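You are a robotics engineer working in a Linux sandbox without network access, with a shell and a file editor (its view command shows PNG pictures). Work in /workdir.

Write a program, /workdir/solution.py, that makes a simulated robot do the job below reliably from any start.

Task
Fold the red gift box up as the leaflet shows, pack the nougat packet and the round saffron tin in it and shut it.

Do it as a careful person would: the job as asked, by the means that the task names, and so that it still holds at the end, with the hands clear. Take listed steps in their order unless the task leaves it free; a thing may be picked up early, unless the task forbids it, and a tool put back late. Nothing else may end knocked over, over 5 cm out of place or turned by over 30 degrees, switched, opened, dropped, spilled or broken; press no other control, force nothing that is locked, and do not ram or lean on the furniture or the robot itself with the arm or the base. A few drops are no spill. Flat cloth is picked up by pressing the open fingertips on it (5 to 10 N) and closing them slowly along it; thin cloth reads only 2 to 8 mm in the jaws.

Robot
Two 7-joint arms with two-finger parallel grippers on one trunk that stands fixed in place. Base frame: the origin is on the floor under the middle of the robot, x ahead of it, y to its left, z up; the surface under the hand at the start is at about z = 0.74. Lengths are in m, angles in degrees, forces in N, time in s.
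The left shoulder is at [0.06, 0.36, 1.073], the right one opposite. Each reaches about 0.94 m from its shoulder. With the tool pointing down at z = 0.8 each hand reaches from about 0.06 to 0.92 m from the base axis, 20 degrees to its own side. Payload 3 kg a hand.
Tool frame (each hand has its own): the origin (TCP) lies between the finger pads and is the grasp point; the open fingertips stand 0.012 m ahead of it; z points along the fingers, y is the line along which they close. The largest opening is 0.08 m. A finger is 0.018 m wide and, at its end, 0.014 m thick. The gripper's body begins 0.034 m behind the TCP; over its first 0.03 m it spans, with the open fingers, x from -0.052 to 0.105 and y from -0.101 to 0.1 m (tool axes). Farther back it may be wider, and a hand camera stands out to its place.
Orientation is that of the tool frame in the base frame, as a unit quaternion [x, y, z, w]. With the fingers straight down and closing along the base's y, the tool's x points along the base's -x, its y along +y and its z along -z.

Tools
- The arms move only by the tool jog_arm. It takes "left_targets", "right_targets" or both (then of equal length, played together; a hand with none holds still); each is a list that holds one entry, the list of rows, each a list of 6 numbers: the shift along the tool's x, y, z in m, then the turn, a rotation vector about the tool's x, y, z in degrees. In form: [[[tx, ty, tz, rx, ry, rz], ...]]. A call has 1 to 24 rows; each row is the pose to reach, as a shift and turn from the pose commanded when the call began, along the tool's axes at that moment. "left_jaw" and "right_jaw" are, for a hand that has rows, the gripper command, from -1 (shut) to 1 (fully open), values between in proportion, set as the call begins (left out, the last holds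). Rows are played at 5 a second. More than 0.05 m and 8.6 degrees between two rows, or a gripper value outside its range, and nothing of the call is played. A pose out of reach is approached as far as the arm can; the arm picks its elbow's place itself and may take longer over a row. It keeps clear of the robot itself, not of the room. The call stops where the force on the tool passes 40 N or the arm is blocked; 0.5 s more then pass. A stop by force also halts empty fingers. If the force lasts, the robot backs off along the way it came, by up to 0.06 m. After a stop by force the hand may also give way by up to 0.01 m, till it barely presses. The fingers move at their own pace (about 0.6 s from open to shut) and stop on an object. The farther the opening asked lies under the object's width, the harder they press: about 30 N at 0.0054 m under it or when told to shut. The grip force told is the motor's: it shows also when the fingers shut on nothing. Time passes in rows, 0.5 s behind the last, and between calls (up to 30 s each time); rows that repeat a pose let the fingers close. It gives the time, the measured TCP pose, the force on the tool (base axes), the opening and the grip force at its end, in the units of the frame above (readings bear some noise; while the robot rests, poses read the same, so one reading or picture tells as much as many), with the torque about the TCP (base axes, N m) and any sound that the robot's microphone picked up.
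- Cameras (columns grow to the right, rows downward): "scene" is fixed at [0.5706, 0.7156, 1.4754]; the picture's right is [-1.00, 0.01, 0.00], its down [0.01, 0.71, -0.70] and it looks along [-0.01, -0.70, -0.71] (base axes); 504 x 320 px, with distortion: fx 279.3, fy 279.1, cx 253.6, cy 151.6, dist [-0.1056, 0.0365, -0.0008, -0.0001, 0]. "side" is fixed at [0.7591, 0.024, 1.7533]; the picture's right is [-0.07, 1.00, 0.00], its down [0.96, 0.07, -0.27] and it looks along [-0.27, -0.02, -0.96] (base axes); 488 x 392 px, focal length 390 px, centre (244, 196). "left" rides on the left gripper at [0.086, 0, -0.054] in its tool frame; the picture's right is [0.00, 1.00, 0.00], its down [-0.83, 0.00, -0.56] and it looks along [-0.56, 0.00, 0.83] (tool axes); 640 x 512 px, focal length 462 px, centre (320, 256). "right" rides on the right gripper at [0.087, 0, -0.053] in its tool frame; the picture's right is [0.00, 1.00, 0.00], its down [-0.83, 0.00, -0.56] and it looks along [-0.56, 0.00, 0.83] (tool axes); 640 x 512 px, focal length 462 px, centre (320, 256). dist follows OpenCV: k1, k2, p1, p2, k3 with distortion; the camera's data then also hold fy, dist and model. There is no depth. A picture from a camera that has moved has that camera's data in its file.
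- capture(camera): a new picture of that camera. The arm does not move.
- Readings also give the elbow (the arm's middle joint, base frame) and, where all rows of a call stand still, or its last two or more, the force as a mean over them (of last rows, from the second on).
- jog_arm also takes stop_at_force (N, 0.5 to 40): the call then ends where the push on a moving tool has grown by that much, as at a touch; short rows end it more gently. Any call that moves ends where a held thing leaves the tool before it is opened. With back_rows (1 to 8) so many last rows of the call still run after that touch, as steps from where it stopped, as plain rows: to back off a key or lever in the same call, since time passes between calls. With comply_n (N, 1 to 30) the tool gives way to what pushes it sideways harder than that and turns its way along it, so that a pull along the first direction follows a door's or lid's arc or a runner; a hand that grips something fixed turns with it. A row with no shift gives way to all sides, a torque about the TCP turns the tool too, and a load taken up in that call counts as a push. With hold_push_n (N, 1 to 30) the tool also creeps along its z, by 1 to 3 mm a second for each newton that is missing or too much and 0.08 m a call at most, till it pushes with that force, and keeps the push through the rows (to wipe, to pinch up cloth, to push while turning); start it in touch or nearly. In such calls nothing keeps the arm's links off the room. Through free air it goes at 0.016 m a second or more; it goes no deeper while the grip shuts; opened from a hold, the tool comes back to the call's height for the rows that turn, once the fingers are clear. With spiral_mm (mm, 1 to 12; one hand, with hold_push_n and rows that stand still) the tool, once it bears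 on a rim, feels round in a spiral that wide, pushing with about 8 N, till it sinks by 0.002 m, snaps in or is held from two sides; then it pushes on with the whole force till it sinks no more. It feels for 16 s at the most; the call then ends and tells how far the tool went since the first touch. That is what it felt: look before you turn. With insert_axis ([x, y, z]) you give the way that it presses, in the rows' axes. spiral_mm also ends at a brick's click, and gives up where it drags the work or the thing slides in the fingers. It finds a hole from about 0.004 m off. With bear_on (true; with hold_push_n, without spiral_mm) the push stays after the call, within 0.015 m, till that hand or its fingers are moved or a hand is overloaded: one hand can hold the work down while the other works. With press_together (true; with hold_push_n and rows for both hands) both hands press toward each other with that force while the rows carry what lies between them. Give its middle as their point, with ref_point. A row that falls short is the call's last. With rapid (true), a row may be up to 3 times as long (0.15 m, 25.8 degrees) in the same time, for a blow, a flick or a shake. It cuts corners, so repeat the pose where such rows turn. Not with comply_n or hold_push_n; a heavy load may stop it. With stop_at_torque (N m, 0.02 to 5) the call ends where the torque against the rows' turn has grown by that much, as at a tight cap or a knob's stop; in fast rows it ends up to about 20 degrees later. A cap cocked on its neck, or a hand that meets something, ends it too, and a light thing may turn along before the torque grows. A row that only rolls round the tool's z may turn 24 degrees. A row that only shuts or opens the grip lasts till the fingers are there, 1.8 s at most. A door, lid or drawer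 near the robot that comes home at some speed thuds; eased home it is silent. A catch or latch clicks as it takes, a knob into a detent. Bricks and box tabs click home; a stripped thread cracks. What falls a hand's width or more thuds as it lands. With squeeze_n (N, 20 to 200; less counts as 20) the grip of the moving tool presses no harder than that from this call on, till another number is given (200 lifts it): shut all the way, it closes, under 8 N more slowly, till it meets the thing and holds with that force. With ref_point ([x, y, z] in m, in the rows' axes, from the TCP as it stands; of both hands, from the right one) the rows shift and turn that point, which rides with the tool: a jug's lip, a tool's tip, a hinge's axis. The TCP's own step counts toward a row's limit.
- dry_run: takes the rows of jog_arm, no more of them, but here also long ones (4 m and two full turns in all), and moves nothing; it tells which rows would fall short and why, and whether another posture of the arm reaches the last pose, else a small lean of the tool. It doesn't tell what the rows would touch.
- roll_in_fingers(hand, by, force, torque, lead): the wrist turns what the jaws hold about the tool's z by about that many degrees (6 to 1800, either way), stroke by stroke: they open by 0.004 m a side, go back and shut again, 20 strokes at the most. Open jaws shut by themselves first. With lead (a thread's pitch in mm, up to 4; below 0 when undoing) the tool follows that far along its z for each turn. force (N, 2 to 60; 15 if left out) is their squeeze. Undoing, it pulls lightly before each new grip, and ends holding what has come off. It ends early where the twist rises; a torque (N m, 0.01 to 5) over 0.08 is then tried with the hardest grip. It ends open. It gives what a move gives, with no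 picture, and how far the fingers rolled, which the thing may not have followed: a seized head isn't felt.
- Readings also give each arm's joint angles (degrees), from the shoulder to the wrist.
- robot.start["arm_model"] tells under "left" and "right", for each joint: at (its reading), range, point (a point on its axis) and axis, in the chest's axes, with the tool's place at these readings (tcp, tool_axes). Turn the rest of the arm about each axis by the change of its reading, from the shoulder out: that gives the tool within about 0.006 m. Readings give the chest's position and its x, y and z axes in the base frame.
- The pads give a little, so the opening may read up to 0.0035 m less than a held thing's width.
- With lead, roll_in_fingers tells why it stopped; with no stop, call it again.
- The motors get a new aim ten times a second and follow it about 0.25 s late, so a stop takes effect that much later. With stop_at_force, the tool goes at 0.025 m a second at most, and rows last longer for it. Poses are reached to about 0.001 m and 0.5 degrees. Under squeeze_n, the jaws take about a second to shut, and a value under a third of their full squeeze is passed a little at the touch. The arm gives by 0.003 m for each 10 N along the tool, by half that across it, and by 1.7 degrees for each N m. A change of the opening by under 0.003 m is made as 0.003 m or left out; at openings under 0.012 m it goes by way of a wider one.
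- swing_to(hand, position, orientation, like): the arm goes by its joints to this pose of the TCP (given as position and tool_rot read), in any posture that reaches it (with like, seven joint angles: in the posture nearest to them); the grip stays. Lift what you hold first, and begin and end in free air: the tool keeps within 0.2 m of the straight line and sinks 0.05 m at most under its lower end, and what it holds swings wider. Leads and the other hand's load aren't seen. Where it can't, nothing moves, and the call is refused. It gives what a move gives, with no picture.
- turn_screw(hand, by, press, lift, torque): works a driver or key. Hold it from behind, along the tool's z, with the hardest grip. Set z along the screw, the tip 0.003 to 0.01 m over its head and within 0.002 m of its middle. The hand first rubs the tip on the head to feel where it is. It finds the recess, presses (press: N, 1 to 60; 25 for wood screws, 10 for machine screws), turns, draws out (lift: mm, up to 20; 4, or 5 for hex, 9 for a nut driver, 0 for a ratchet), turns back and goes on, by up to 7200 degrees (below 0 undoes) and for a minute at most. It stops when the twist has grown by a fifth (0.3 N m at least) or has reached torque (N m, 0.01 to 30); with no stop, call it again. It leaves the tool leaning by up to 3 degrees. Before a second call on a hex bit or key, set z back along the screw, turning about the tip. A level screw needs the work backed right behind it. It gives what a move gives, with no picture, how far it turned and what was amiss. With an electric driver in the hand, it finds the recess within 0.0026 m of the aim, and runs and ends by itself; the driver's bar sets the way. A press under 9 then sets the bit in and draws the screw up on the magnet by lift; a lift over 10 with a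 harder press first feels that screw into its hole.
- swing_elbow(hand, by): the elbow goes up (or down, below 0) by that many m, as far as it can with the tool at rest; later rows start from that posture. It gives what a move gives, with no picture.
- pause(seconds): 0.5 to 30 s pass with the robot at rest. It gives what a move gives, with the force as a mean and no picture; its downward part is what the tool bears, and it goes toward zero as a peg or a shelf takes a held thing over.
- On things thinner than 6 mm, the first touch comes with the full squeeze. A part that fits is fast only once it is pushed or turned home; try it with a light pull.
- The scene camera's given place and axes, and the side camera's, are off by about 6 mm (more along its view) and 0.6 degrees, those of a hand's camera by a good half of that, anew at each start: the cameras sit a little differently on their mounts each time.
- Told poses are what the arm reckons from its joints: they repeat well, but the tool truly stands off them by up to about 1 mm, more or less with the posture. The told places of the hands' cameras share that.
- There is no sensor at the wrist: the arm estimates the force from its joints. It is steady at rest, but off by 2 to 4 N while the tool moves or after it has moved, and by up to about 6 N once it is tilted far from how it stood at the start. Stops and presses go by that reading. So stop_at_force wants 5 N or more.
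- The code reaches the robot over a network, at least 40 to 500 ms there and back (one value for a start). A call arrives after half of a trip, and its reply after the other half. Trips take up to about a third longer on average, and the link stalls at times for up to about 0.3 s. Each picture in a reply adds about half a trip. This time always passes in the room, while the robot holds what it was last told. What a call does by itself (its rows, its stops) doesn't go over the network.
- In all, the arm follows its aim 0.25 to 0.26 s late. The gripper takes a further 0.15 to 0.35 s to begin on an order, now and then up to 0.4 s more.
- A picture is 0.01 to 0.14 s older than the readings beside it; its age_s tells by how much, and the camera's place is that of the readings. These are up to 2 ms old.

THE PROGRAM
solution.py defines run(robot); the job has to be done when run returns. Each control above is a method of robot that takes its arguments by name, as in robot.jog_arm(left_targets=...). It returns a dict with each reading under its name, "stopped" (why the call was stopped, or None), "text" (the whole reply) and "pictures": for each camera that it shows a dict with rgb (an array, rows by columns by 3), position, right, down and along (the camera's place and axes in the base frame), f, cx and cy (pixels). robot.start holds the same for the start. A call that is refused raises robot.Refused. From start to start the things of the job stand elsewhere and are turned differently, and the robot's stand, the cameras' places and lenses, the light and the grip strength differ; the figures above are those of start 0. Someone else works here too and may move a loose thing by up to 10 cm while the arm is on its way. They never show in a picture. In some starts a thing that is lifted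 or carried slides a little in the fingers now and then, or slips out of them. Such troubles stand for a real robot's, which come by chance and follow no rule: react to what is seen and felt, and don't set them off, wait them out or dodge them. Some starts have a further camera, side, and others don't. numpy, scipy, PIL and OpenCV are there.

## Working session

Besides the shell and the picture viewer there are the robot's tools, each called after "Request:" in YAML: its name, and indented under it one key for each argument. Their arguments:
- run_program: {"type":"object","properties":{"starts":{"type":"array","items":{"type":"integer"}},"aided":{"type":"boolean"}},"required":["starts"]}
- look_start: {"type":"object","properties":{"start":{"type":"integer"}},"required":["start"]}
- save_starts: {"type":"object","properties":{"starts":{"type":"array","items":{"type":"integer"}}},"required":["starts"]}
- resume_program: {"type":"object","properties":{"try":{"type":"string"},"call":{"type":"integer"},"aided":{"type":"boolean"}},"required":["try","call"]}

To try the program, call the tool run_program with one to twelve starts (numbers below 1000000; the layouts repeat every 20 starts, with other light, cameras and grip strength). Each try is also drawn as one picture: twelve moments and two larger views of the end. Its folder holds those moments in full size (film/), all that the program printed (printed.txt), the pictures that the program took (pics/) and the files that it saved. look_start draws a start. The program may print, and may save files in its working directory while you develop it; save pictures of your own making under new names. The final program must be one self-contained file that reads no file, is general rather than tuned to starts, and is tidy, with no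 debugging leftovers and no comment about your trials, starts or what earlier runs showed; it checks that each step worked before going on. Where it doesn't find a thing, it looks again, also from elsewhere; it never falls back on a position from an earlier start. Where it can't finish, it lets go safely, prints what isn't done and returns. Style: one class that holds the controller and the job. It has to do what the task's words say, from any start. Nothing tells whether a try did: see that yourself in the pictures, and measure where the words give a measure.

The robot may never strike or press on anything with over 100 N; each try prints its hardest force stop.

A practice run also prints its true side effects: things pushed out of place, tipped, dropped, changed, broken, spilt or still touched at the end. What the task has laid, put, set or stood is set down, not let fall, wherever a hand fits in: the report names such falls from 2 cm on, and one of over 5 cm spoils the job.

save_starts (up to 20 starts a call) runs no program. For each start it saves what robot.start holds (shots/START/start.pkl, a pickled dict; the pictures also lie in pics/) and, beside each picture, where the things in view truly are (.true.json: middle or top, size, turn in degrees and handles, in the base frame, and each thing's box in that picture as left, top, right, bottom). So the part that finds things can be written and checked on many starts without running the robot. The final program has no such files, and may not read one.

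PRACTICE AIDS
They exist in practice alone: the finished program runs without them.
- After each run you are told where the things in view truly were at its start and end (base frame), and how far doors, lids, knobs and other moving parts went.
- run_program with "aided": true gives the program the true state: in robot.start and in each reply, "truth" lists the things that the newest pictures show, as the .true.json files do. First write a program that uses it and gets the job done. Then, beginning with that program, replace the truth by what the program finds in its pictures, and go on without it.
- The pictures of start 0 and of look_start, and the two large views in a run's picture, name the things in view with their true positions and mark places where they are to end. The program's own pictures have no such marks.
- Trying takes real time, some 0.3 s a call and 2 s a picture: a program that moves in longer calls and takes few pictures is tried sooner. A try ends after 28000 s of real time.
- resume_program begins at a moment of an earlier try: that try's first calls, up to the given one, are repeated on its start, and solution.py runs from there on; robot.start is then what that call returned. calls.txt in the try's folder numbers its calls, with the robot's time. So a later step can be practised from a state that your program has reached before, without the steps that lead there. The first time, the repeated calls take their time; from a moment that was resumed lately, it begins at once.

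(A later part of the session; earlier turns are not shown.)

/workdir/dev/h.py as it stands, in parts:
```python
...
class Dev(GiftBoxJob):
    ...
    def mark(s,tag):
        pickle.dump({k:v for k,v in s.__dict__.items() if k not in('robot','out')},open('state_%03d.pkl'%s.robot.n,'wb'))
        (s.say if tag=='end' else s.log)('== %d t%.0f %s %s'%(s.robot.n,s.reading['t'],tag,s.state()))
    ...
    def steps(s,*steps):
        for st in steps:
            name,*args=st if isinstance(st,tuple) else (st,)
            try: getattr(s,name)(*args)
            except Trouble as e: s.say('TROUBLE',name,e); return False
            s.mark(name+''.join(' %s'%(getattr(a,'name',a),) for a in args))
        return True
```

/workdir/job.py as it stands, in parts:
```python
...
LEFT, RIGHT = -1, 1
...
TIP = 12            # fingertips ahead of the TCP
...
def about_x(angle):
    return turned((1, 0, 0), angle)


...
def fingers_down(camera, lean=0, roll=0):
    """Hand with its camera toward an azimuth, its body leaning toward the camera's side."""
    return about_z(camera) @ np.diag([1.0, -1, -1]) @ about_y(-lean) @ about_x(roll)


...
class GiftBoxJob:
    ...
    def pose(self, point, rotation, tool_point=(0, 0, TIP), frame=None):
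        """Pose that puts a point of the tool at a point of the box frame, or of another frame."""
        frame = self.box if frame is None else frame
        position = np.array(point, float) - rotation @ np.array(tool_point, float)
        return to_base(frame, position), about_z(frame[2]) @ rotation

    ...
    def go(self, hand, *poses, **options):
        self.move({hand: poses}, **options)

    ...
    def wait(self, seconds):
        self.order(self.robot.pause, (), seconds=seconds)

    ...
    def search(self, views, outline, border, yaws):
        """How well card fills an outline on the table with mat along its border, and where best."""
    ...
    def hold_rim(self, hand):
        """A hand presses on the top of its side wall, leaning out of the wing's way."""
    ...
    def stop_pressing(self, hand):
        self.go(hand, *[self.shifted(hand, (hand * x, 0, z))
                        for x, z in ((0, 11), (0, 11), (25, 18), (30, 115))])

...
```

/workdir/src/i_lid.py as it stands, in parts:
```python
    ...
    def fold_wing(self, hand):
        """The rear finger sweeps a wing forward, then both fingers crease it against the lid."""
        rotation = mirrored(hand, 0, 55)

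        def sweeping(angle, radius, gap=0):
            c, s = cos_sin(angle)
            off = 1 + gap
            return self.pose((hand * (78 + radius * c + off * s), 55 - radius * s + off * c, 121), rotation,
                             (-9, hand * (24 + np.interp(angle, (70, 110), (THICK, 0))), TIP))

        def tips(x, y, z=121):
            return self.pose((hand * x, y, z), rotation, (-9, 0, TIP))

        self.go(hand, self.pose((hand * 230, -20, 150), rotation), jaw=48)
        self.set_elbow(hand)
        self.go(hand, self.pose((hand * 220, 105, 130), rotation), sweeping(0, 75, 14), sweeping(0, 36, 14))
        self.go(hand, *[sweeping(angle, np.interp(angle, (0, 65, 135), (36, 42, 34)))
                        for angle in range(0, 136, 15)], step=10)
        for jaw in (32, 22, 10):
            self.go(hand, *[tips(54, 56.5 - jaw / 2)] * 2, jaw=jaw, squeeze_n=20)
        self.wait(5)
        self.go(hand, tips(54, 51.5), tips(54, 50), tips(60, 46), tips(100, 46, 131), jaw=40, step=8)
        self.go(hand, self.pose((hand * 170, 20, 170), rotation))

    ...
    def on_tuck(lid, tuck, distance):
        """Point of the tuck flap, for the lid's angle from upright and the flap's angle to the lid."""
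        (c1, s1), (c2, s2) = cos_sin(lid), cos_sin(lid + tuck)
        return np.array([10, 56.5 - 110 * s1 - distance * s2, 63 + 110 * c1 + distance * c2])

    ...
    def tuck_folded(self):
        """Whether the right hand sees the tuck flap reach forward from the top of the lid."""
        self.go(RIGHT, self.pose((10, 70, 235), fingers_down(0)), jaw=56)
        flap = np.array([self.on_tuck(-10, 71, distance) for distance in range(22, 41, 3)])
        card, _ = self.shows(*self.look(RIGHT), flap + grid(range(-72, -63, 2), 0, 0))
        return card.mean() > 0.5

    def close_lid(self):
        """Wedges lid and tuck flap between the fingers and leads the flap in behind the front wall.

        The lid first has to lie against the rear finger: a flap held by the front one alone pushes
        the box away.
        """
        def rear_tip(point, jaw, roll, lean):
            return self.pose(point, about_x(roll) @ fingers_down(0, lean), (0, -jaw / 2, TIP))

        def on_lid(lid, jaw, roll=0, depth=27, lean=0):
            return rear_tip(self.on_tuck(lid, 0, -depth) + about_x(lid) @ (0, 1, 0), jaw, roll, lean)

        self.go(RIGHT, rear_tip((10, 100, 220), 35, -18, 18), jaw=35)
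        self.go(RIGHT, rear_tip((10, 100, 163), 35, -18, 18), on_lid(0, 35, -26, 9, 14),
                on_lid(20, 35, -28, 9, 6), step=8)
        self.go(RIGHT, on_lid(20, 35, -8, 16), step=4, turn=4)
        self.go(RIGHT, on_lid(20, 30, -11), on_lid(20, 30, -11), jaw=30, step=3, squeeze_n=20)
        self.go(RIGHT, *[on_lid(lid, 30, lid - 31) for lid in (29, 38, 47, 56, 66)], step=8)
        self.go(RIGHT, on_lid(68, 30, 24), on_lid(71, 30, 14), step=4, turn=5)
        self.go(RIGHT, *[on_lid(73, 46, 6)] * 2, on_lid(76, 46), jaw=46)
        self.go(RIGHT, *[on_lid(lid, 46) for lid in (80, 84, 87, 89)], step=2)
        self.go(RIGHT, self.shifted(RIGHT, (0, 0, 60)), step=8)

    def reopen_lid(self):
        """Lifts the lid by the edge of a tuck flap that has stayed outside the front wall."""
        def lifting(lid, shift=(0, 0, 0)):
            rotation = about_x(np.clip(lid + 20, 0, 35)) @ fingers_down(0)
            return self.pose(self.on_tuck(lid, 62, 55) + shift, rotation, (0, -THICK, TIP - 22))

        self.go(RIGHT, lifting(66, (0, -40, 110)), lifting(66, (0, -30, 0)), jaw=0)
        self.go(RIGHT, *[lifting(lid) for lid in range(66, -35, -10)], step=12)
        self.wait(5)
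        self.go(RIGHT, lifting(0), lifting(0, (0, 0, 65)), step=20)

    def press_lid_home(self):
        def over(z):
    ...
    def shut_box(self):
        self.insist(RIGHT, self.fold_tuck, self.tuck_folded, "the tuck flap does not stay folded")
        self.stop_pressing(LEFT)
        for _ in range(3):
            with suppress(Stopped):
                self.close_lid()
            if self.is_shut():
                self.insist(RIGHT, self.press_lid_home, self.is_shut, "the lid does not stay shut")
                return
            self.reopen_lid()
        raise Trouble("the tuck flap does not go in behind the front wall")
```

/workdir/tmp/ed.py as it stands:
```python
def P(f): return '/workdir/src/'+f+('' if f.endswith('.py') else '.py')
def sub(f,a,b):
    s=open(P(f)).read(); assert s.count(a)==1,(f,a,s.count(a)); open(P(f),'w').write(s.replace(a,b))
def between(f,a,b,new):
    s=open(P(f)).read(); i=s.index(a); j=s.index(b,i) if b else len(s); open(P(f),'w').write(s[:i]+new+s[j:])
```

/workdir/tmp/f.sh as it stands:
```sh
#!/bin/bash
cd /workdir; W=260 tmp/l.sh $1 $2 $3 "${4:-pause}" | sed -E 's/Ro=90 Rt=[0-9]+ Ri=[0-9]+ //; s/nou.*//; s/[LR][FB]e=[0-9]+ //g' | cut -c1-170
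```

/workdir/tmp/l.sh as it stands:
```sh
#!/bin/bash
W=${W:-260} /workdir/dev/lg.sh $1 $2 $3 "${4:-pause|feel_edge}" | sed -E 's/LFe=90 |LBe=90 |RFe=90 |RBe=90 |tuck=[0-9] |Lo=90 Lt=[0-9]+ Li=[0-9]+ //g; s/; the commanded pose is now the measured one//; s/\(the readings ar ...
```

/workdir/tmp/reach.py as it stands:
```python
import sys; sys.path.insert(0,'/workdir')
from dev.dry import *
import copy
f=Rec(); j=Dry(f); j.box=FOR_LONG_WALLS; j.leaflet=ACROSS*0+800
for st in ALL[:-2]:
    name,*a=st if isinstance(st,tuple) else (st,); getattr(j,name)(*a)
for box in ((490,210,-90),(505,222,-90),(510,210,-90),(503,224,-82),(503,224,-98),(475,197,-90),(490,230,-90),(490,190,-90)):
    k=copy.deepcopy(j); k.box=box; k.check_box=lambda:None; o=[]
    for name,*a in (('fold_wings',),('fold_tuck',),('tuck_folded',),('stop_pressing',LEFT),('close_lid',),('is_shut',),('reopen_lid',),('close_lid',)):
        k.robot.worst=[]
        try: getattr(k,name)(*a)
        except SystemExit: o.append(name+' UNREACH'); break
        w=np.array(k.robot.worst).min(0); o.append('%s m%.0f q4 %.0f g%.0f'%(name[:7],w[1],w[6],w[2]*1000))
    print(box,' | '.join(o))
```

Request:
resume_program:
  try: "108_start226"
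  call: 458
  aided: true

```text
start 226: the program ran to its end; ended at 890 s after 41 calls; force stops 0; side effects: none; picture: runs/112_start226/film.png
truly, at the start (base frame, m): red gift box middle [0.495, 0.1, 0.741], turned -81.0 degrees; nougat packet middle [0.489, -0.337, 0.759], turned -150.0 degrees; red gift box inside top [0.499, 0.101, 0.742], turned -81.0 degrees; round saffron tin middle [0.435, -0.257, 0.758], turned -138.0 degrees; red gift box left outer wall middle [0.476, 0.215, 0.741], turned to -0.0 degrees (shut 90.0, open 0.0); red gift box left back ear middle [0.561, 0.221, 0.741], turned to 0.0 degrees (shut 90.0, open 0.0); red gift box back wall middle [0.581, 0.114, 0.741], turned to -0.0 degrees (shut 90.0, open 0.0); red gift box left wall top middle [0.47, 0.248, 0.741], turned to 0.0 degrees (shut 90.0, open 0.0); red gift box left front ear middle [0.393, 0.193, 0.741], turned to -0.0 degrees (shut 90.0, open 0.0); red gift box front wall middle [0.409, 0.086, 0.741], turned to 0.0 degrees (shut 90.0, open 0.0); red gift box left inner wall middle [0.465, 0.281, 0.741], turned to 0.0 degrees (shut 90.0, open 0.0); red gift box left lid wing middle [0.65, 0.228, 0.741], turned to 0.0 degrees (shut 90.0, open 0.0); red gift box lid middle [0.665, 0.128, 0.741], turned to -0.0 degrees (shut 90.0, open 0.0); red gift box right back ear middle [0.597, 0.007, 0.741], turned to 0.0 degrees (shut 90.0, open 0.0); red gift box right outer wall middle [0.514, -0.015, 0.741], turned to -0.0 degrees (shut 90.0, open 0.0); red gift box right front ear middle [0.428, -0.021, 0.741], turned to -0.0 degrees (shut 90.0, open 0.0)
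truly, at the end (base frame, m): red gift box middle [0.503, 0.208, 0.741], turned -96.0 degrees; nougat packet middle [0.507, 0.239, 0.752], turned 176.0 degrees; round saffron tin middle [0.494, 0.181, 0.751], turned -143.0 degrees; red gift box tuck flap middle [0.446, 0.214, 0.86], turned to 61.0 degrees (shut 90.0, open 0.0); red gift box right lid wing middle [0.492, 0.134, 0.819], turned to 96.2 degrees (shut 90.0, open 0.0); red gift box right wall top middle [0.495, 0.125, 0.803], turned to 88.8 degrees (shut 90.0, open 0.0); red gift box lid middle [0.515, 0.207, 0.837], turned to 50.6 degrees (shut 90.0, open 0.0); red gift box left inner wall middle [0.512, 0.289, 0.773], turned to 90.0 degrees (shut 90.0, open 0.0); red gift box right outer wall middle [0.495, 0.123, 0.772], turned to 89.6 degrees (shut 90.0, open 0.0); red gift box front wall middle [0.448, 0.214, 0.772], turned to 90.8 degrees (shut 90.0, open 0.0); red gift box back wall middle [0.558, 0.203, 0.772], turned to 91.2 degrees (shut 90.0, open 0.0); gift board middle [0.464, -0.3, 0.744], turned -146.0 degrees
truly, parts that move: red gift box left outer wall turns from 90 (shut) to 0 (open) degrees: -0 at the start, -0 to 89.6 on the way, 89.6 at the end; red gift box left back ear turns from 90 (shut) to 0 (open) degrees: 0 at the start, 0 to 0 on the way, 0 at the end; red gift box back wall turns from 90 (shut) to 0 (open) degrees: -0 at the start, -0 to 91.2 on the way, 91.2 at the end; red gift box left wall top turns from 90 (shut) to 0 (open) degrees: 0 at the start, 0 to 89.4 on the way, 89.4 at the end; red gift box left front ear turns from 90 (shut) to 0 (open) degrees: -0 at the start, -0 to -0 on the way, -0 at the end; red gift box front wall turns from 90 (shut) to 0 (open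) degrees: 0 at the start, 0 to 91.2 on the way, 90.8 at the end; red gift box left inner wall turns from 90 (shut) to 0 (open) degrees: 0 at the start, 0 to 90 on the way, 90 at the end; red gift box left lid wing turns from 90 (shut) to 0 (open) degrees: 0 at the start, 0 to 0 on the way, 0 at the end
823.0 (226, 437, 458)
shut? False
shut? False
== 499 t890 end [+2 -1 -0] F=91 B=91 lid=51 tuck=61 RFe=90 Lo=90 Lt=89 Li=90 Ro=90 Rt=89 Ri=90 Rw=96 nou[-29  -1  12] rou[30 -8 11]
```

Request:
resume_program:
  try: "108_start221"
  call: 449
  aided: true

```text
start 221: the program ran to its end; ended at 836 s after 54 calls; force stops 0; side effects: none; picture: runs/113_start221/film.png
truly, at the start (base frame, m): red gift box middle [0.554, 0.267, 0.741], turned -104.0 degrees; nougat packet middle [0.62, -0.028, 0.759], turned 31.0 degrees; red gift box inside top [0.558, 0.266, 0.742], turned -104.0 degrees; round saffron tin middle [0.676, -0.108, 0.758], turned 43.0 degrees; red gift box front wall middle [0.47, 0.289, 0.741], turned to 0.0 degrees (shut 90.0, open 0.0); red gift box right front ear middle [0.444, 0.184, 0.741], turned to -0.0 degrees (shut 90.0, open 0.0); red gift box left front ear middle [0.498, 0.393, 0.741], turned to -0.0 degrees (shut 90.0, open 0.0); red gift box right outer wall middle [0.525, 0.154, 0.741], turned to -0.0 degrees (shut 90.0, open 0.0); red gift box left outer wall middle [0.583, 0.38, 0.741], turned to -0.0 degrees (shut 90.0, open 0.0); red gift box right wall top middle [0.516, 0.122, 0.741], turned to 0.0 degrees (shut 90.0, open 0.0); red gift box back wall middle [0.638, 0.245, 0.741], turned to -0.0 degrees (shut 90.0, open 0.0); red gift box left wall top middle [0.591, 0.413, 0.741], turned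 to 0.0 degrees (shut 90.0, open 0.0); red gift box right inner wall middle [0.508, 0.09, 0.741], turned to 0.0 degrees (shut 90.0, open 0.0); red gift box right back ear middle [0.61, 0.141, 0.741], turned to 0.0 degrees (shut 90.0, open 0.0); red gift box left back ear middle [0.663, 0.351, 0.741], turned to 0.0 degrees (shut 90.0, open 0.0); red gift box left inner wall middle [0.599, 0.445, 0.741], turned to 0.0 degrees (shut 90.0, open 0.0)
truly, at the end (base frame, m): red gift box middle [0.489, 0.216, 0.741], turned -92.0 degrees; nougat packet middle [0.493, 0.246, 0.752], turned -3.0 degrees; red gift box left wall top middle [0.492, 0.3, 0.803], turned to 96.2 degrees (shut 90.0, open 0.0); red gift box right wall top middle [0.486, 0.133, 0.803], turned to 91.0 degrees (shut 90.0, open 0.0); red gift box left lid wing middle [0.492, 0.292, 0.778], turned to 93.8 degrees (shut 90.0, open 0.0); red gift box left outer wall middle [0.492, 0.302, 0.772], turned to 89.6 degrees (shut 90.0, open 0.0); red gift box left inner wall middle [0.492, 0.297, 0.772], turned to 83.1 degrees (shut 90.0, open 0.0); red gift box lid middle [0.489, 0.216, 0.801], turned to 91.3 degrees (shut 90.0, open 0.0); red gift box right lid wing middle [0.486, 0.141, 0.778], turned to 95.8 degrees (shut 90.0, open 0.0); red gift box right outer wall middle [0.486, 0.13, 0.772], turned to 89.6 degrees (shut 90.0, open 0.0); red gift box front wall middle [0.433, 0.219, 0.772], turned to 89.4 degrees (shut 90.0, open 0.0); red gift box tuck flap middle [0.435, 0.218, 0.771], turned to 88.2 degrees (shut 90.0, open 0.0); red gift box back wall middle [0.545, 0.214, 0.772], turned to 90.8 degrees (shut 90.0, open 0.0); gift board middle [0.645, -0.064, 0.744], turned 35.0 degrees
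truly, parts that move: red gift box front wall turns from 90 (shut) to 0 (open) degrees: 0 at the start, 0 to 90.1 on the way, 89.4 at the end; red gift box right front ear turns from 90 (shut) to 0 (open) degrees: -0 at the start, -0 to 89.5 on the way, 89.5 at the end; red gift box left front ear turns from 90 (shut) to 0 (open) degrees: -0 at the start, -0 to 89.5 on the way, 89.5 at the end; red gift box right outer wall turns from 90 (shut) to 0 (open) degrees: -0 at the start, -0 to 89.6 on the way, 89.6 at the end; red gift box left outer wall turns from 90 (shut) to 0 (open) degrees: -0 at the start, -0 to 89.6 on the way, 89.6 at the end; red gift box right wall top turns from 90 (shut) to 0 (open) degrees: 0 at the start, 0 to 91 on the way, 91 at the end; red gift box back wall turns from 90 (shut) to 0 (open) degrees: -0 at the start, -0 to 91.2 on the way, 90.8 at the end; red gift box left wall top turns from 90 (shut) to 0 (open) degrees: 0 at the start, 0 to 96.8 on the way, 96.2 at the end
747.2 (221, 449, 449)
== 503 t836 end [+2 -1 +0] F=89 B=91 lid=91 tuck=88 LFe=90 RFe=90 LBe=90 Lo=90 Lt=96 Li=83 Ro=90 Rt=91 Ri=88 Lw=94 Rw=96 nou[-28   2  12] rou[29 -5 11]
```

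```bash
cd /workdir; tmp/f.sh 112_226 466 530 | grep -E "reopen|close_lid|shut"; echo; tmp/f.sh 113_221 457 530 | grep -E "close_lid|shut|stop_p"
```

```text
#466 reopen_lid:1215 r p[11 -123 57] F[1 0 0] w22
#467 reopen_lid:1216 r p[10 29 194] F[1 0 0] w0 [+3 -0 +1] lid=-14 tuck=62 Rw=96 
#468 reopen_lid:1216 r p[10 78 193] F[0 -1 0] w0 [+3 -0 +1 tilt1] lid=-32 tuck=57 Rw=96 
#470 reopen_lid:1218 r p[10 -2 250] F[1 1 0] w0 [+3 +1 +1] lid=-5 tuck=57 Rw=96 
#471 close_lid:1198 r p[13 87 237] F[0 1 1] w35
#472 close_lid:1199 r p[13 87 182] F[0 1 5] w35 [+3 +1 +1] lid=-7 tuck=88 Rw=96 
#473 close_lid:1199 r p[12 47 183] F[-1 1 1] w35 [+3 +1 +1] lid=8 tuck=69 Rw=96 
#474 close_lid:1199 r p[11 13 177] F[0 1 0] w35 [+3 +1 +1] lid=20 tuck=68 Rw=96 
#475 close_lid:1201 r p[10 9 167] F[1 0 1] w35 [+2 +1 +1] lid=20 tuck=89 Rw=96 
#476 close_lid:1202 r p[10 17 157] F[1 1 3] w22 [+3 +10 -0] lid=28 tuck=114 Rw=96 
#477 close_lid:1202 r p[10 16 156] F[1 1 2] w30 [+3 +10 -0] lid=27 tuck=104 Rw=96 
#478 close_lid:1203 r p[10 2 149] F[0 0 0] w30 [+3 +10 -0] lid=34 tuck=101 Rw=96 
#479 close_lid:1203 r p[10 -9 140] F[0 0 1] w30 [+3 +13 -0] lid=43 tuck=96 Rw=96 
#480 close_lid:1203 r p[10 -21 128] F[1 -1 0] w30 [+2 +14 -0] lid=51 tuck=91 Rw=96 
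#481 close_lid:1203 r p[10 -30 115] F[0 0 2] w30 [+3 +16 -0] lid=59 tuck=88 Rw=96 
#482 close_lid:1203 r p[10 -38 98] F[1 0 0] w30 [+3 +18 -0] lid=69 tuck=82 Rw=96 
#483 close_lid:1204 r p[10 -39 99] F[1 0 1] w30 [+3 +18 -0] lid=71 tuck=68 Rw=96 
#484 close_lid:1204 r p[9 -39 99] F[0 1 1] w30 [+3 +17 -0] lid=73 tuck=68 Rw=96 
#485 close_lid:1205 r p[10 -46 97] F[1 -1 0] w46 [+6 +12 -3] lid=74 tuck=68 Rw=96 
#486 close_lid:1205 r p[10 -46 97] F[1 -1 0] w46
#487 close_lid:1205 r p[10 -47 96] F[1 0 0] w46 [+6 +11 -3] lid=77 tuck=67 Rw=96 
#488 close_lid:1206 r p[10 -48 90] F[1 -1 1] w46 [+6 +11 -3] lid=80 tuck=67 Rw=96 
#489 close_lid:1206 r p[10 -49 85] F[2 -1 1] w46 [+6 +11 -3] lid=84 tuck=67 Rw=96 
#490 close_lid:1206 r p[10 -49 80] F[1 0 2] w46 [+6 +11 -3] lid=86 tuck=66 Rw=96 
#491 close_lid:1206 r p[10 -49 79] F[1 0 3] w46 [+6 +11 -3] lid=87 tuck=61 Rw=96 
#492 close_lid:1207 r p[10 -50 137] F[1 0 0] w46 [+6 +11 -3] lid=55 tuck=61 Rw=96 
#497 is_shut:1233 r p[123 -76 192] F[1 -1 0] w80 [+2 -1 -0] lid=51 tuck=61 Rw=96 
#499 is_shut:1234 right shows card 1.00 mat 0.00 edge 0.00 shut? False

#461 stop_pressing:662 l p[-117 -31 186] F[-2 -2 0] w30 [-2 +1 +1] lid=-14 tuck=67 Rt=91 Ri=88 Lw=94 Rw=96 
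#462 close_lid:1198 r p[13 87 236] F[0 -2 0] w35
#463 close_lid:1199 r p[14 87 180] F[0 -1 3] w35 [-2 +1 +1] lid=-17 tuck=100 Rt=91 Ri=88 Lw=94 Rw=96 
#464 close_lid:1199 r p[12 48 184] F[-1 -1 1] w35 [-2 +1 +1] tuck=80 Rt=91 Ri=88 Lw=94 Rw=96 
#465 close_lid:1199 r p[11 13 178] F[-1 1 3] w35 [-2 -10 -4] lid=12 tuck=69 Rt=91 Ri=88 Lw=94 Rw=96 
#466 close_lid:1201 r p[10 11 167] F[0 -1 3] w35 [-3 -10 -4] lid=11 tuck=103 Rt=91 Ri=88 Lw=94 Rw=96 
#467 close_lid:1202 r p[9 17 158] F[-1 -2 6] w30 [-2 -1 +0] lid=18 tuck=115 Rt=91 Ri=88 Lw=94 Rw=96 
#468 close_lid:1202 r p[9 17 158] F[-1 -1 6] w30
#469 close_lid:1203 r p[10 3 150] F[-2 0 5] w30 [-1 +0 +0] lid=27 tuck=115 Rt=91 Ri=88 Lw=94 Rw=96 
#470 close_lid:1203 r p[10 -10 140] F[0 0 4] w30 [-1 +2 +0] lid=36 tuck=114 Rt=91 Ri=88 Lw=94 Rw=96 
#471 close_lid:1203 r p[10 -21 129] F[-1 0 3] w30 [-1 +3 +0] lid=46 tuck=114 Rt=91 Ri=88 Lw=94 Rw=96 
#472 close_lid:1203 r p[10 -30 117] F[0 0 4] w30 [-1 +4 +0] lid=54 tuck=113 Rt=91 Ri=88 Lw=94 Rw=96 
#473 close_lid:1203 r p[10 -37 100] F[-2 0 5] w30 [-1 +5 +0] lid=65 tuck=110 Rt=91 Ri=88 Lw=94 Rw=96 
#474 close_lid:1204 r p[10 -39 100] F[0 0 2] w30 [-1 +5 +0] lid=68 tuck=104 Rt=91 Ri=88 Lw=94 Rw=96 
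#475 close_lid:1204 r p[10 -39 99] F[0 -1 3] w30 [-1 +4 +0] lid=70 tuck=103 Rt=91 Ri=88 Lw=94 Rw=96 
#476 close_lid:1205 r p[10 -47 97] F[-1 0 2] w46 [-0 +1 -2] lid=72 tuck=103 Rt=91 Ri=88 Lw=94 Rw=96 
#477 close_lid:1205 r p[10 -47 97] F[-1 0 2] w46
#478 close_lid:1205 r p[10 -47 96] F[0 0 3] w46 [-0 +0 -2] lid=75 tuck=101 Rt=91 Ri=88 Lw=94 Rw=96 
#479 close_lid:1206 r p[10 -48 90] F[-1 0 4] w46 [-0 +0 -2] lid=79 tuck=99 Rt=91 Ri=88 Lw=94 Rw=96 
#480 close_lid:1206 r p[10 -49 85] F[0 -1 4] w46 [-0 +0 -2] lid=83 tuck=96 Rt=91 Ri=88 Lw=94 Rw=96 
#481 close_lid:1206 r p[10 -49 81] F[-1 0 3] w46 [-0 +0 -2] lid=86 tuck=94 Rt=91 Ri=88 Lw=94 Rw=96 
#482 close_lid:1206 r p[10 -49 78] F[-1 0 4] w46 [-0 +0 -2] lid=88 tuck=92 Rt=91 Ri=88 Lw=94 Rw=96 
#483 close_lid:1207 r p[10 -49 137] F[0 -1 -1] w46
#488 is_shut:1233 r p[123 -75 192] F[-1 0 0] w80 [+1 -1 +0] lid=88 tuck=92 Lw=94 Rw=96 
#490 is_shut:1234 right shows card 0.00 mat 1.00 edge 0.00 shows card 0.00 mat 1.00 edge 0.00
#501 is_shut:1233 r p[123 -75 191] F[0 0 1] w80 [+2 -1 +0] lid=91 tuck=88 Lw=94 Rw=96 
#503 is_shut:1234 right shows card 0.00 mat 1.00 edge 0.00 shows card 0.00 mat 1.00 edge 0.00
```

```bash
cd /workdir; cat > tmp/tab_wing.py <<'EOF'
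import re,glob,sys,os
for d in sorted(glob.glob('/workdir/runs/*_start*')):
    r=int(os.path.basename(d)[:3])
    if r<int(sys.argv[1]) or not os.path.exists(d+'/log.txt'): continue
    ents=re.split(r'\n(?=#)',open(d+'/log.txt').read())
    st={'Lw':0,'Rw':0,'box':''}; out={'l':[],'r':[]}
    for e in ents:
        m=re.search(r'\n      (\[[^\]]*\]) (.*)',e)
        if m:
            st['box']=m.group(1)
            for k in('Lw','Rw'):
                mm=re.search(r'\b'+k+r'=(-?\d+)',m.group(2)); st[k]=int(mm.group(1)) if mm else 0
        h=e.split('\n')[0]
        m=re.search(r' fold_wing:\d+ \| ([lr]) .* w(\d+)',h)
        if m: out[m.group(1)].append((st[m.group(1).upper()+'w'],int(m.group(2)),st['box']))
    if not out['r']: continue
    print(os.path.basename(d).replace('_start','_').ljust(8),' | '.join(' '.join('%d'%o[0] for o in out[k][-6:-1])+' w%d '%out[k][-3][1]+out[k][-3][2] for k in 'lr'),'->',st['Lw'],st['Rw'])
EOF
python tmp/tab_wing.py 107; grep -A6 "^#476" runs/112_start226/log.txt | cut -c1-200 | head; grep -h -o -E "\b[LR]w=[0-9]+" runs/08[5-9]_*/log.txt runs/09[0-2]_*/log.txt 2>/dev/null | sort | uniq -c | sort -k2 | paste -sd' ' | cut -c1-900
```

```text
107_208  128 127 141 166 93 w8 [+1 -1 +0] | 129 127 141 167 96 w8 [+1 -1 +0 tilt1] -> 93 96
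107_210  127 124 140 162 95 w9 [+2 -1 +0] | 131 131 144 162 96 w11 [+2 -1 +0] -> 95 96
107_211  128 126 139 161 94 w10 [+1 -1 -0] | 126 125 136 158 93 w10 [-4 -2 -0] -> 94 93
107_212  128 126 141 161 95 w10 [+1 -1 +0] | 131 131 144 168 97 w8 [+1 -1 +0] -> 95 96
107_214  125 125 138 163 94 w8 [+2 -1 +0] | 131 133 146 166 97 w9 [+2 -1 +0] -> 94 97
107_215  128 127 141 161 95 w10 [+1 -0 -0] | 131 127 138 160 94 w10 [-2 -3 -1] -> 95 94
107_216  126 126 140 167 91 w7 [+2 -0 -1] | 132 131 143 162 93 w10 [+2 -0 +0] -> 91 93
107_217  128 127 139 159 93 w10 [+2 -1 +0] | 132 131 142 162 95 w10 [+2 -1 -1] -> 93 95
107_219  127 125 140 160 94 w10 [+1 -1 +0] | 130 128 140 164 97 w9 [-1 -3 -1] -> 94 97
107_233  128 127 139 162 95 w10 [+1 -1 -1] | 132 127 138 161 95 w10 [-2 -1 +0] -> 95 95
107_242  127 126 138 169 91 w6 [+2 -1 -0] | 109 116 126 163 89 w8 [-8 +1 +2] -> 90 89
108_209  131 124 139 160 94 w10 [+2 +0 +0] | 134 129 136 156 94 w12 [-2 -3 -1] -> 94 94
108_220  128 127 138 162 95 w9 [+1 -1 -0] | 127 125 137 162 95 w9 [-1 +0 +1] -> 95 95
108_221  128 128 141 160 94 w10 [+1 -1 +0] | 129 127 141 164 96 w8 [-0 +0 +0] -> 94 96
108_223  126 125 139 164 95 w8 [+2 -1 -1] | 127 123 138 159 92 w10 [-1 -2 -1] -> 94 92
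108_224  128 127 140 160 94 w10 [+1 -1 -0] | 128 126 141 161 93 w10 [-1 -0 +1] -> 94 93
108_225  126 126 141 161 93 w9 [+1 -1 -0] | 128 126 139 160 92 w10 [-1 -1 -0] -> 93 92
108_226  127 126 140 172 92 w5 [+2 -1 -0] | 133 131 144 164 97 w10 [+2 -1 -0] -> 92 96
108_227  126 127 138 162 96 w9 [+1 -1 -1] | 130 126 140 161 95 w10 [-3 -3 -1] -> 96 95
108_228  128 126 140 163 96 w9 [+2 -1 -0] | 128 126 139 166 94 w7 [-2 -2 -0] -> 96 94
108_229  125 127 139 159 94 w10 [+1 -0 +0] | 132 131 142 162 96 w10 [+1 -0 +0] -> 94 95
108_230  133 128 141 162 95 w10 [+1 +0 -0] | 132 127 140 161 92 w10 [-1 +0 +1] -> 95 92
108_231  127 126 137 164 93 w8 [+2 -1 +0] | 133 130 157 161 95 w10 [+2 -1 +0] -> 93 95
#476 jog_a close_lid:1202 | r p[ 10  17 157] F[1 1 3] w22 q4 74 q6 67 q7 -30
      [+3 +10 -0] F=91 B=90 lid=28 tuck=114 RFe=90 Lo=90 Lt=89 Li=90 Ro=90 Rt=89 Ri=90 Rw=96 nou[-29  10  12] rou[30  3 11] 
#477 jog_a close_lid:1202 | r p[ 10  16 156] F[1 1 2] w30 q4 74 q6 67 q7 -30
      [+3 +10 -0] F=91 B=90 lid=27 tuck=104 RFe=90 Lo=90 Lt=89 Li=90 Ro=90 Rt=89 Ri=90 Rw=96 nou[-29  10  12] rou[30  3 11] 
#478 jog_a close_lid:1203 | r p[ 10   2 149] F[0 0 0] w30 q4 84 q6 57 q7 -24
      [+3 +10 -0] F=91 B=90 lid=34 tuck=101 RFe=90 Lo=90 Lt=89 Li=90 Ro=90 Rt=89 Ri=90 Rw=96 nou[-29  10  12] rou[30  4 11] 
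#479 jog_a close_lid:1203 | r p[ 10  -9 140] F[0 0 1] w30 q4 92 q6 49 q7 -16
      1 Lw=119       1 Lw=122       1 Lw=123       3 Lw=125       1 Lw=128       1 Lw=133       1 Lw=137       1 Lw=148       1 Lw=149       1 Lw=157       2 Lw=158      45 Lw=5      13 Lw=6       1 Lw=7       3 Lw=87      44 Lw=90       5 Lw=93       1 Rw=128       1 Rw=132       1 Rw=141       2 Rw=161      34 Rw=92
```

```bash
cd /workdir; cat > tmp/e1.py <<'EOF'
from ed import *
f='i_lid.py'
sub(f,'''fingers_down(0)), jaw=56)
        flap''','''fingers_down(0)), jaw=58)
        flap''')
between(f,'    def close_lid(self):','        self.go(RIGHT, on_lid(68, 30, 24)','''    def close_lid(self):
        """Wedges lid and tuck flap between the fingers and leads the flap in behind the front wall."""
        def rear_tip(point, jaw, roll=0, lean=0):
            return self.pose(point, about_x(roll) @ fingers_down(0, lean), (0, -jaw / 2, TIP))

        def astride(lid):
            roll = max(lid - 31, 0)
            behind, before = np.tan(np.radians([lid - roll, 60 - lid + roll]))
            depth = 28 / (behind + before)
            off = about_x(roll) @ (0, 1 + depth * behind, -depth)
            return rear_tip(self.on_tuck(lid, 0, 0) + off, 30, roll)

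        def on_lid(lid, jaw, roll=0):
            return rear_tip(self.on_tuck(lid, 0, -27) + (0, 0, 1), jaw, roll)

        self.go(RIGHT, rear_tip((10, 105, 222), 58, -12, 14), jaw=58)
        self.go(RIGHT, rear_tip((10, 105, 160), 58, -12, 10), step=8)
        self.go(RIGHT, *[rear_tip((10, 77, 162), 30, -12)] * 3, jaw=30, step=8, squeeze_n=200)
        self.go(RIGHT, *[astride(lid) for lid in (0, 7)], step=6)
        self.stop_pressing(LEFT)
        self.go(RIGHT, *[astride(lid) for lid in (15, 23, 31, 40, 49, 58, 66)], step=8)
''')
sub(f,'''outside the front wall."""
        def lifting''','''outside, and holds the box again."""
        def lifting''')
sub(f,'''        self.go(RIGHT, lifting(0), lifting(0, (0, 0, 65)), step=20)
''','''        self.go(RIGHT, lifting(0), lifting(0, (0, 0, 65)), step=20)
        self.hold_rim(LEFT)
''')
sub(f,'''        self.stop_pressing(LEFT)
        for _ in range(3):
            with suppress(Stopped):''','''        for _ in range(3):
            with suppress(Stopped):''')
sub(f,'''        self.wait(5)
        self.go(hand, tips(54, 51.5)''','''        self.wait(3)
        self.go(hand, tips(54, 51.5)''')
EOF
cd tmp; python e1.py; cd ..; python dev/build.py; sed -i "s/('stop_pressing',LEFT),//" tmp/reach.py; python tmp/reach.py 2>&1 | cut -c1-190; grep -E "^398 " runs/108_start226/calls.txt
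cat > solution.py <<'EOF'
import sys; sys.path.insert(0,"/workdir")
from dev.h import *
def run(robot):
    d=Dev(robot,resume=(108,226,398))
    d.fine=('close_lid',)
    d.steps('fold_wings','shut_box')
    d.mark('end')
EOF
```

```text
!!! unreachable right [0.56858361 0.2231189  0.91685645]
(490, 210, -90) fold_wi m15 q4 92 g64 | fold_tu m45 q4 68 g87 | tuck_fo m53 q4 67 g147 | close_l m23 q4 58 g94 | is_shut m43 q4 94 g101 | reopen_ m24 q4 68 g96 | close_l m23 q4 58 g94
(505, 222, -90) fold_wi m15 q4 91 g63 | fold_tu m40 q4 59 g87 | tuck_fo m49 q4 58 g142 | close_l m26 q4 44 g94 | is_shut m47 q4 88 g101 | reopen_ m27 q4 59 g96 | close_l m26 q4 44 g94
(510, 210, -90) fold_wi m15 q4 91 g64 | fold_tu m41 q4 62 g87 | tuck_fo m50 q4 61 g144 | close_l m26 q4 49 g94 | is_shut m46 q4 90 g101 | reopen_ m27 q4 62 g96 | close_l m26 q4 49 g94
(503, 224, -82) fold_wi m15 q4 91 g62 | fold_tu m37 q4 53 g87 | tuck_fo m45 q4 53 g151 | close_lid UNREACH
(503, 224, -98) fold_wi m3 q4 92 g63 | fold_tu m32 q4 62 g87 | tuck_fo m40 q4 61 g138 | close_l m31 q4 53 g94 | is_shut m44 q4 84 g101 | reopen_ m33 q4 62 g85 | close_l m31 q4 53 g94
(475, 197, -90) fold_wi m15 q4 92 g65 | fold_tu m45 q4 76 g87 | tuck_fo m56 q4 75 g148 | close_l m19 q4 68 g94 | is_shut m39 q4 99 g101 | reopen_ m21 q4 76 g96 | close_l m19 q4 68 g94
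(490, 230, -90) fold_wi m15 q4 91 g62 | fold_tu m42 q4 61 g87 | tuck_fo m50 q4 60 g145 | close_l m24 q4 48 g94 | is_shut m46 q4 89 g101 | reopen_ m25 q4 61 g92 | close_l m24 q4 49 g94
(490, 190, -90) fold_wi m15 q4 92 g65 | fold_tu m46 q4 74 g87 | tuck_fo m56 q4 73 g149 | close_l m21 q4 66 g94 | is_shut m40 q4 98 g101 | reopen_ m23 q4 74 g96 | close_l m21 q4 66 g94
398 693.3 s capture
```

Request:
resume_program:
  try: "108_start226"
  call: 398
  aided: true

```text
start 226: the program ran to its end; ended at 863 s after 94 calls; force stops 0; side effects: none; picture: runs/114_start226/film.png
truly, at the start (base frame, m): red gift box middle [0.495, 0.1, 0.741], turned -81.0 degrees; nougat packet middle [0.489, -0.337, 0.759], turned -150.0 degrees; red gift box inside top [0.499, 0.101, 0.742], turned -81.0 degrees; round saffron tin middle [0.435, -0.257, 0.758], turned -138.0 degrees; red gift box left outer wall middle [0.476, 0.215, 0.741], turned to -0.0 degrees (shut 90.0, open 0.0); red gift box left back ear middle [0.561, 0.221, 0.741], turned to 0.0 degrees (shut 90.0, open 0.0); red gift box back wall middle [0.581, 0.114, 0.741], turned to -0.0 degrees (shut 90.0, open 0.0); red gift box left wall top middle [0.47, 0.248, 0.741], turned to 0.0 degrees (shut 90.0, open 0.0); red gift box left front ear middle [0.393, 0.193, 0.741], turned to -0.0 degrees (shut 90.0, open 0.0); red gift box front wall middle [0.409, 0.086, 0.741], turned to 0.0 degrees (shut 90.0, open 0.0); red gift box left inner wall middle [0.465, 0.281, 0.741], turned to 0.0 degrees (shut 90.0, open 0.0); red gift box left lid wing middle [0.65, 0.228, 0.741], turned to 0.0 degrees (shut 90.0, open 0.0); red gift box lid middle [0.665, 0.128, 0.741], turned to -0.0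 degrees (shut 90.0, open 0.0); red gift box right back ear middle [0.597, 0.007, 0.741], turned to 0.0 degrees (shut 90.0, open 0.0); red gift box right outer wall middle [0.514, -0.015, 0.741], turned to -0.0 degrees (shut 90.0, open 0.0); red gift box right front ear middle [0.428, -0.021, 0.741], turned to -0.0 degrees (shut 90.0, open 0.0)
truly, at the end (base frame, m): red gift box middle [0.477, 0.218, 0.741], turned -92.0 degrees; nougat packet middle [0.485, 0.245, 0.752], turned 179.0 degrees; red gift box inside top [0.481, 0.218, 0.742], turned -92.0 degrees; round saffron tin middle [0.476, 0.188, 0.751], turned -140.0 degrees; red gift box left wall top middle [0.481, 0.302, 0.803], turned to 92.5 degrees (shut 90.0, open 0.0); red gift box right wall top middle [0.474, 0.134, 0.803], turned to 88.8 degrees (shut 90.0, open 0.0); red gift box left lid wing middle [0.481, 0.295, 0.778], turned to 91.9 degrees (shut 90.0, open 0.0); red gift box left outer wall middle [0.481, 0.304, 0.772], turned to 89.6 degrees (shut 90.0, open 0.0); red gift box left front ear middle [0.449, 0.303, 0.771], turned to 89.5 degrees (shut 90.0, open 0.0); red gift box left inner wall middle [0.481, 0.299, 0.772], turned to 86.8 degrees (shut 90.0, open 0.0); red gift box left back ear middle [0.512, 0.3, 0.77], turned to 89.5 degrees (shut 90.0, open 0.0); red gift box right front ear middle [0.442, 0.136, 0.771], turned to 89.5 degrees (shut 90.0, open 0.0); red gift box lid middle [0.478, 0.218, 0.801], turned to 91.5 degrees (shut 90.0, open 0.0); red gift box right lid wing middle [0.474, 0.141, 0.778], turned to 91.4 degrees (shut 90.0, open 0.0); red gift box right outer wall middle [0.474, 0.132, 0.772], turned to 89.6 degrees (shut 90.0, open 0.0); red gift box right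 inner wall middle [0.474, 0.137, 0.773], turned to 90.5 degrees (shut 90.0, open 0.0)
truly, parts that move: red gift box left outer wall turns from 90 (shut) to 0 (open) degrees: -0 at the start, -0.5 to 90.5 on the way, 89.6 at the end; red gift box left back ear turns from 90 (shut) to 0 (open) degrees: 0 at the start, -23.4 to 155.1 on the way, 89.5 at the end; red gift box back wall turns from 90 (shut) to 0 (open) degrees: -0 at the start, -0 to 150.3 on the way, 90.7 at the end; red gift box left wall top turns from 90 (shut) to 0 (open) degrees: 0 at the start, -0.4 to 93.6 on the way, 92.5 at the end; red gift box left front ear turns from 90 (shut) to 0 (open) degrees: -0 at the start, -21.8 to 159.8 on the way, 89.5 at the end; red gift box front wall turns from 90 (shut) to 0 (open) degrees: 0 at the start, 0 to 147 on the way, 89.4 at the end; red gift box left inner wall turns from 90 (shut) to 0 (open) degrees: 0 at the start, 0 to 140.5 on the way, 86.8 at the end; red gift box left lid wing turns from 90 (shut) to 0 (open) degrees: 0 at the start, 0 to 159.2 on the way, 91.9 at the end
== 492 t863 end [+2 -1 +1] F=89 B=91 lid=92 tuck=88 LFe=90 RFe=90 LBe=90 RBe=90 Lo=90 Lt=92 Li=87 Ro=90 Rt=89 Ri=90 Lw=92 Rw=91 nou[-26   6  12] rou[32 -1 11]
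```

```bash
cd /workdir; python tmp/tab_wing.py 114; tmp/f.sh 114_226 437 560 | grep -E "fold_tuck|close_lid|shut|stop_p|reopen"
```

```text
114_226  129 127 141 159 92 w10 [+2 -1 -0] | 129 129 139 159 92 w10 [-2 -3 -0] -> 92 91
#438 fold_tuck:1166 r p[10 57 208] F[0 0 0] w60 [-2 -3 -0] Lw=92 Rw=92 
#439 fold_tuck:1168 r p[10 57 208] F[1 0 0] w20
#440 fold_tuck:1169 r p[9 57 208] F[-1 -1 -1] w2
#441 fold_tuck:1172 r p[9 59 199] F[0 -1 1] w2 [-2 -3 -0] F=90 B=87 lid=-9 tuck=50 Lw=92 Rw=92 
#442 fold_tuck:1173 r p[9 59 204] F[-1 0 -1] w80 [-2 -2 -0] tuck=10 Lw=92 Rw=92 
#443 fold_tuck:1174 r p[9 90 131] F[0 0 1] w80 [-2 -2 -0] F=90 B=86 lid=-22 tuck=122 Lw=92 Rw=92 
#445 fold_tuck:1177 r p[9 60 220] F[0 0 -1] w80 [-2 -2 -0] lid=-7 tuck=66 Lw=92 Rw=92 
#449 close_lid:1201 r p[13 79 240] F[0 1 1] w58
#450 close_lid:1202 r p[11 80 178] F[0 0 1] w58 [-2 -2 -0] lid=-9 tuck=101 Lw=92 Rw=92 
#451 close_lid:1203 r p[10 66 178] F[1 0 2] w30 [-3 -2 -0] lid=-9 tuck=106 Lw=92 Rw=92 
#452 close_lid:1203 r p[10 66 178] F[1 0 2] w30
#453 close_lid:1203 r p[10 66 178] F[1 0 2] w30
#454 close_lid:1204 r p[9 43 170] F[-1 0 3] w30 [-3 -2 -0] tuck=123 Lw=92 Rw=92 
#455 close_lid:1204 r p[10 32 166] F[-1 1 2] w30 [-3 -2 -0] lid=4 tuck=121 Lw=92 Rw=92 
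#456 stop_pressing:662 l p[-117 -30 188] F[2 2 -2] w30 [-2 -2 -0] lid=4 tuck=122 Lw=92 Rw=92 
#457 close_lid:1206 r p[10 21 160] F[0 0 1] w30 [-2 -2 -0] lid=10 tuck=123 Lw=92 Rw=92 
#458 close_lid:1206 r p[9 11 154] F[-1 0 2] w30 [-2 -2 -0] lid=18 tuck=123 Lw=92 Rw=92 
#459 close_lid:1206 r p[9 1 146] F[0 1 2] w30 [-2 -2 -0] lid=26 tuck=124 Lw=92 Rw=92 
#460 close_lid:1206 r p[9 -11 136] F[1 1 1] w30 [-2 -3 -0] lid=35 tuck=126 Lw=92 Rw=92 
#461 close_lid:1206 r p[9 -21 124] F[1 1 3] w30 [-2 -3 +1] lid=45 tuck=127 Lw=92 Rw=92 
#462 close_lid:1206 r p[9 -30 111] F[1 1 2] w30 [-2 -1 -0] lid=55 tuck=126 Lw=92 Rw=91 
#463 close_lid:1206 r p[9 -36 99] F[1 1 0] w30 [-2 -1 -0] lid=64 tuck=125 Lw=92 Rw=91 
#464 close_lid:1207 r p[10 -39 101] F[1 0 1] w30 [-2 -3 +1] lid=64 tuck=120 Lw=92 Rw=91 
#465 close_lid:1207 r p[9 -39 100] F[0 0 2] w30 [-2 -3 +1] lid=68 tuck=114 Lw=92 Rw=91 
#466 close_lid:1208 r p[10 -46 98] F[1 1 1] w46 [-2 -7 -1] lid=69 tuck=104 Lw=92 Rw=91 
#467 close_lid:1208 r p[10 -46 98] F[1 1 0] w46
#468 close_lid:1208 r p[9 -47 96] F[-2 1 2] w46 [-2 -9 -1] lid=72 tuck=103 Lw=92 Rw=91 
#469 close_lid:1209 r p[9 -47 90] F[-1 0 1] w46 [-2 -9 -1] lid=77 tuck=100 Lw=92 Rw=91 
#470 close_lid:1209 r p[9 -48 85] F[0 0 0] w46 [-2 -9 -1] lid=82 tuck=97 Lw=92 Rw=91 
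#471 close_lid:1209 r p[9 -48 81] F[1 0 1] w46 [-2 -9 -1] lid=85 tuck=94 Lw=92 Rw=91 
#472 close_lid:1209 r p[9 -48 78] F[1 0 1] w46 [-2 -9 -1] lid=87 tuck=92 Lw=92 Rw=91 
#473 close_lid:1210 r p[9 -49 138] F[0 -1 1] w46
#478 is_shut:1237 r p[122 -73 192] F[0 1 0] w80 [+2 -0 +0] lid=87 tuck=92 Lw=92 Rw=91 
#480 is_shut:1238 right shows card 0.00 mat 1.00 edge 0.00 shows card 0.00 mat 1.00 edge 0.00
#490 is_shut:1237 r p[123 -75 192] F[0 2 -1] w80 [+2 -1 +1] lid=92 tuck=88 Lw=92 Rw=91 
#492 is_shut:1238 right shows card 0.00 mat 1.00 edge 0.00 shows card 0.00 mat 1.00 edge 0.00
```

```bash
cd /workdir; cat > tmp/e1.py <<'EOF'
from ed import *
f='i_lid.py'
sub(f,'rear_tip((10, 77, 162), 30, -12)] * 3','rear_tip((10, 77, 162), 30, -12, 5)] * 3')
EOF
cd tmp; python e1.py; cd ..; python dev/build.py; python tmp/reach.py 2>&1 | cut -c1-130 | sed -n 4p; cp tmp/harness_stub.py solution.py; cat solution.py
```

```text
(503, 224, -82) fold_wi m15 q4 91 g62 | fold_tu m37 q4 53 g87 | tuck_fo m45 q4 53 g151 | close_l m18 q4 46 g94 | is_shut m49 q4 89
import sys; sys.path.insert(0,"/workdir")
from dev.h import *
def run(robot): Dev(robot).whole()
```

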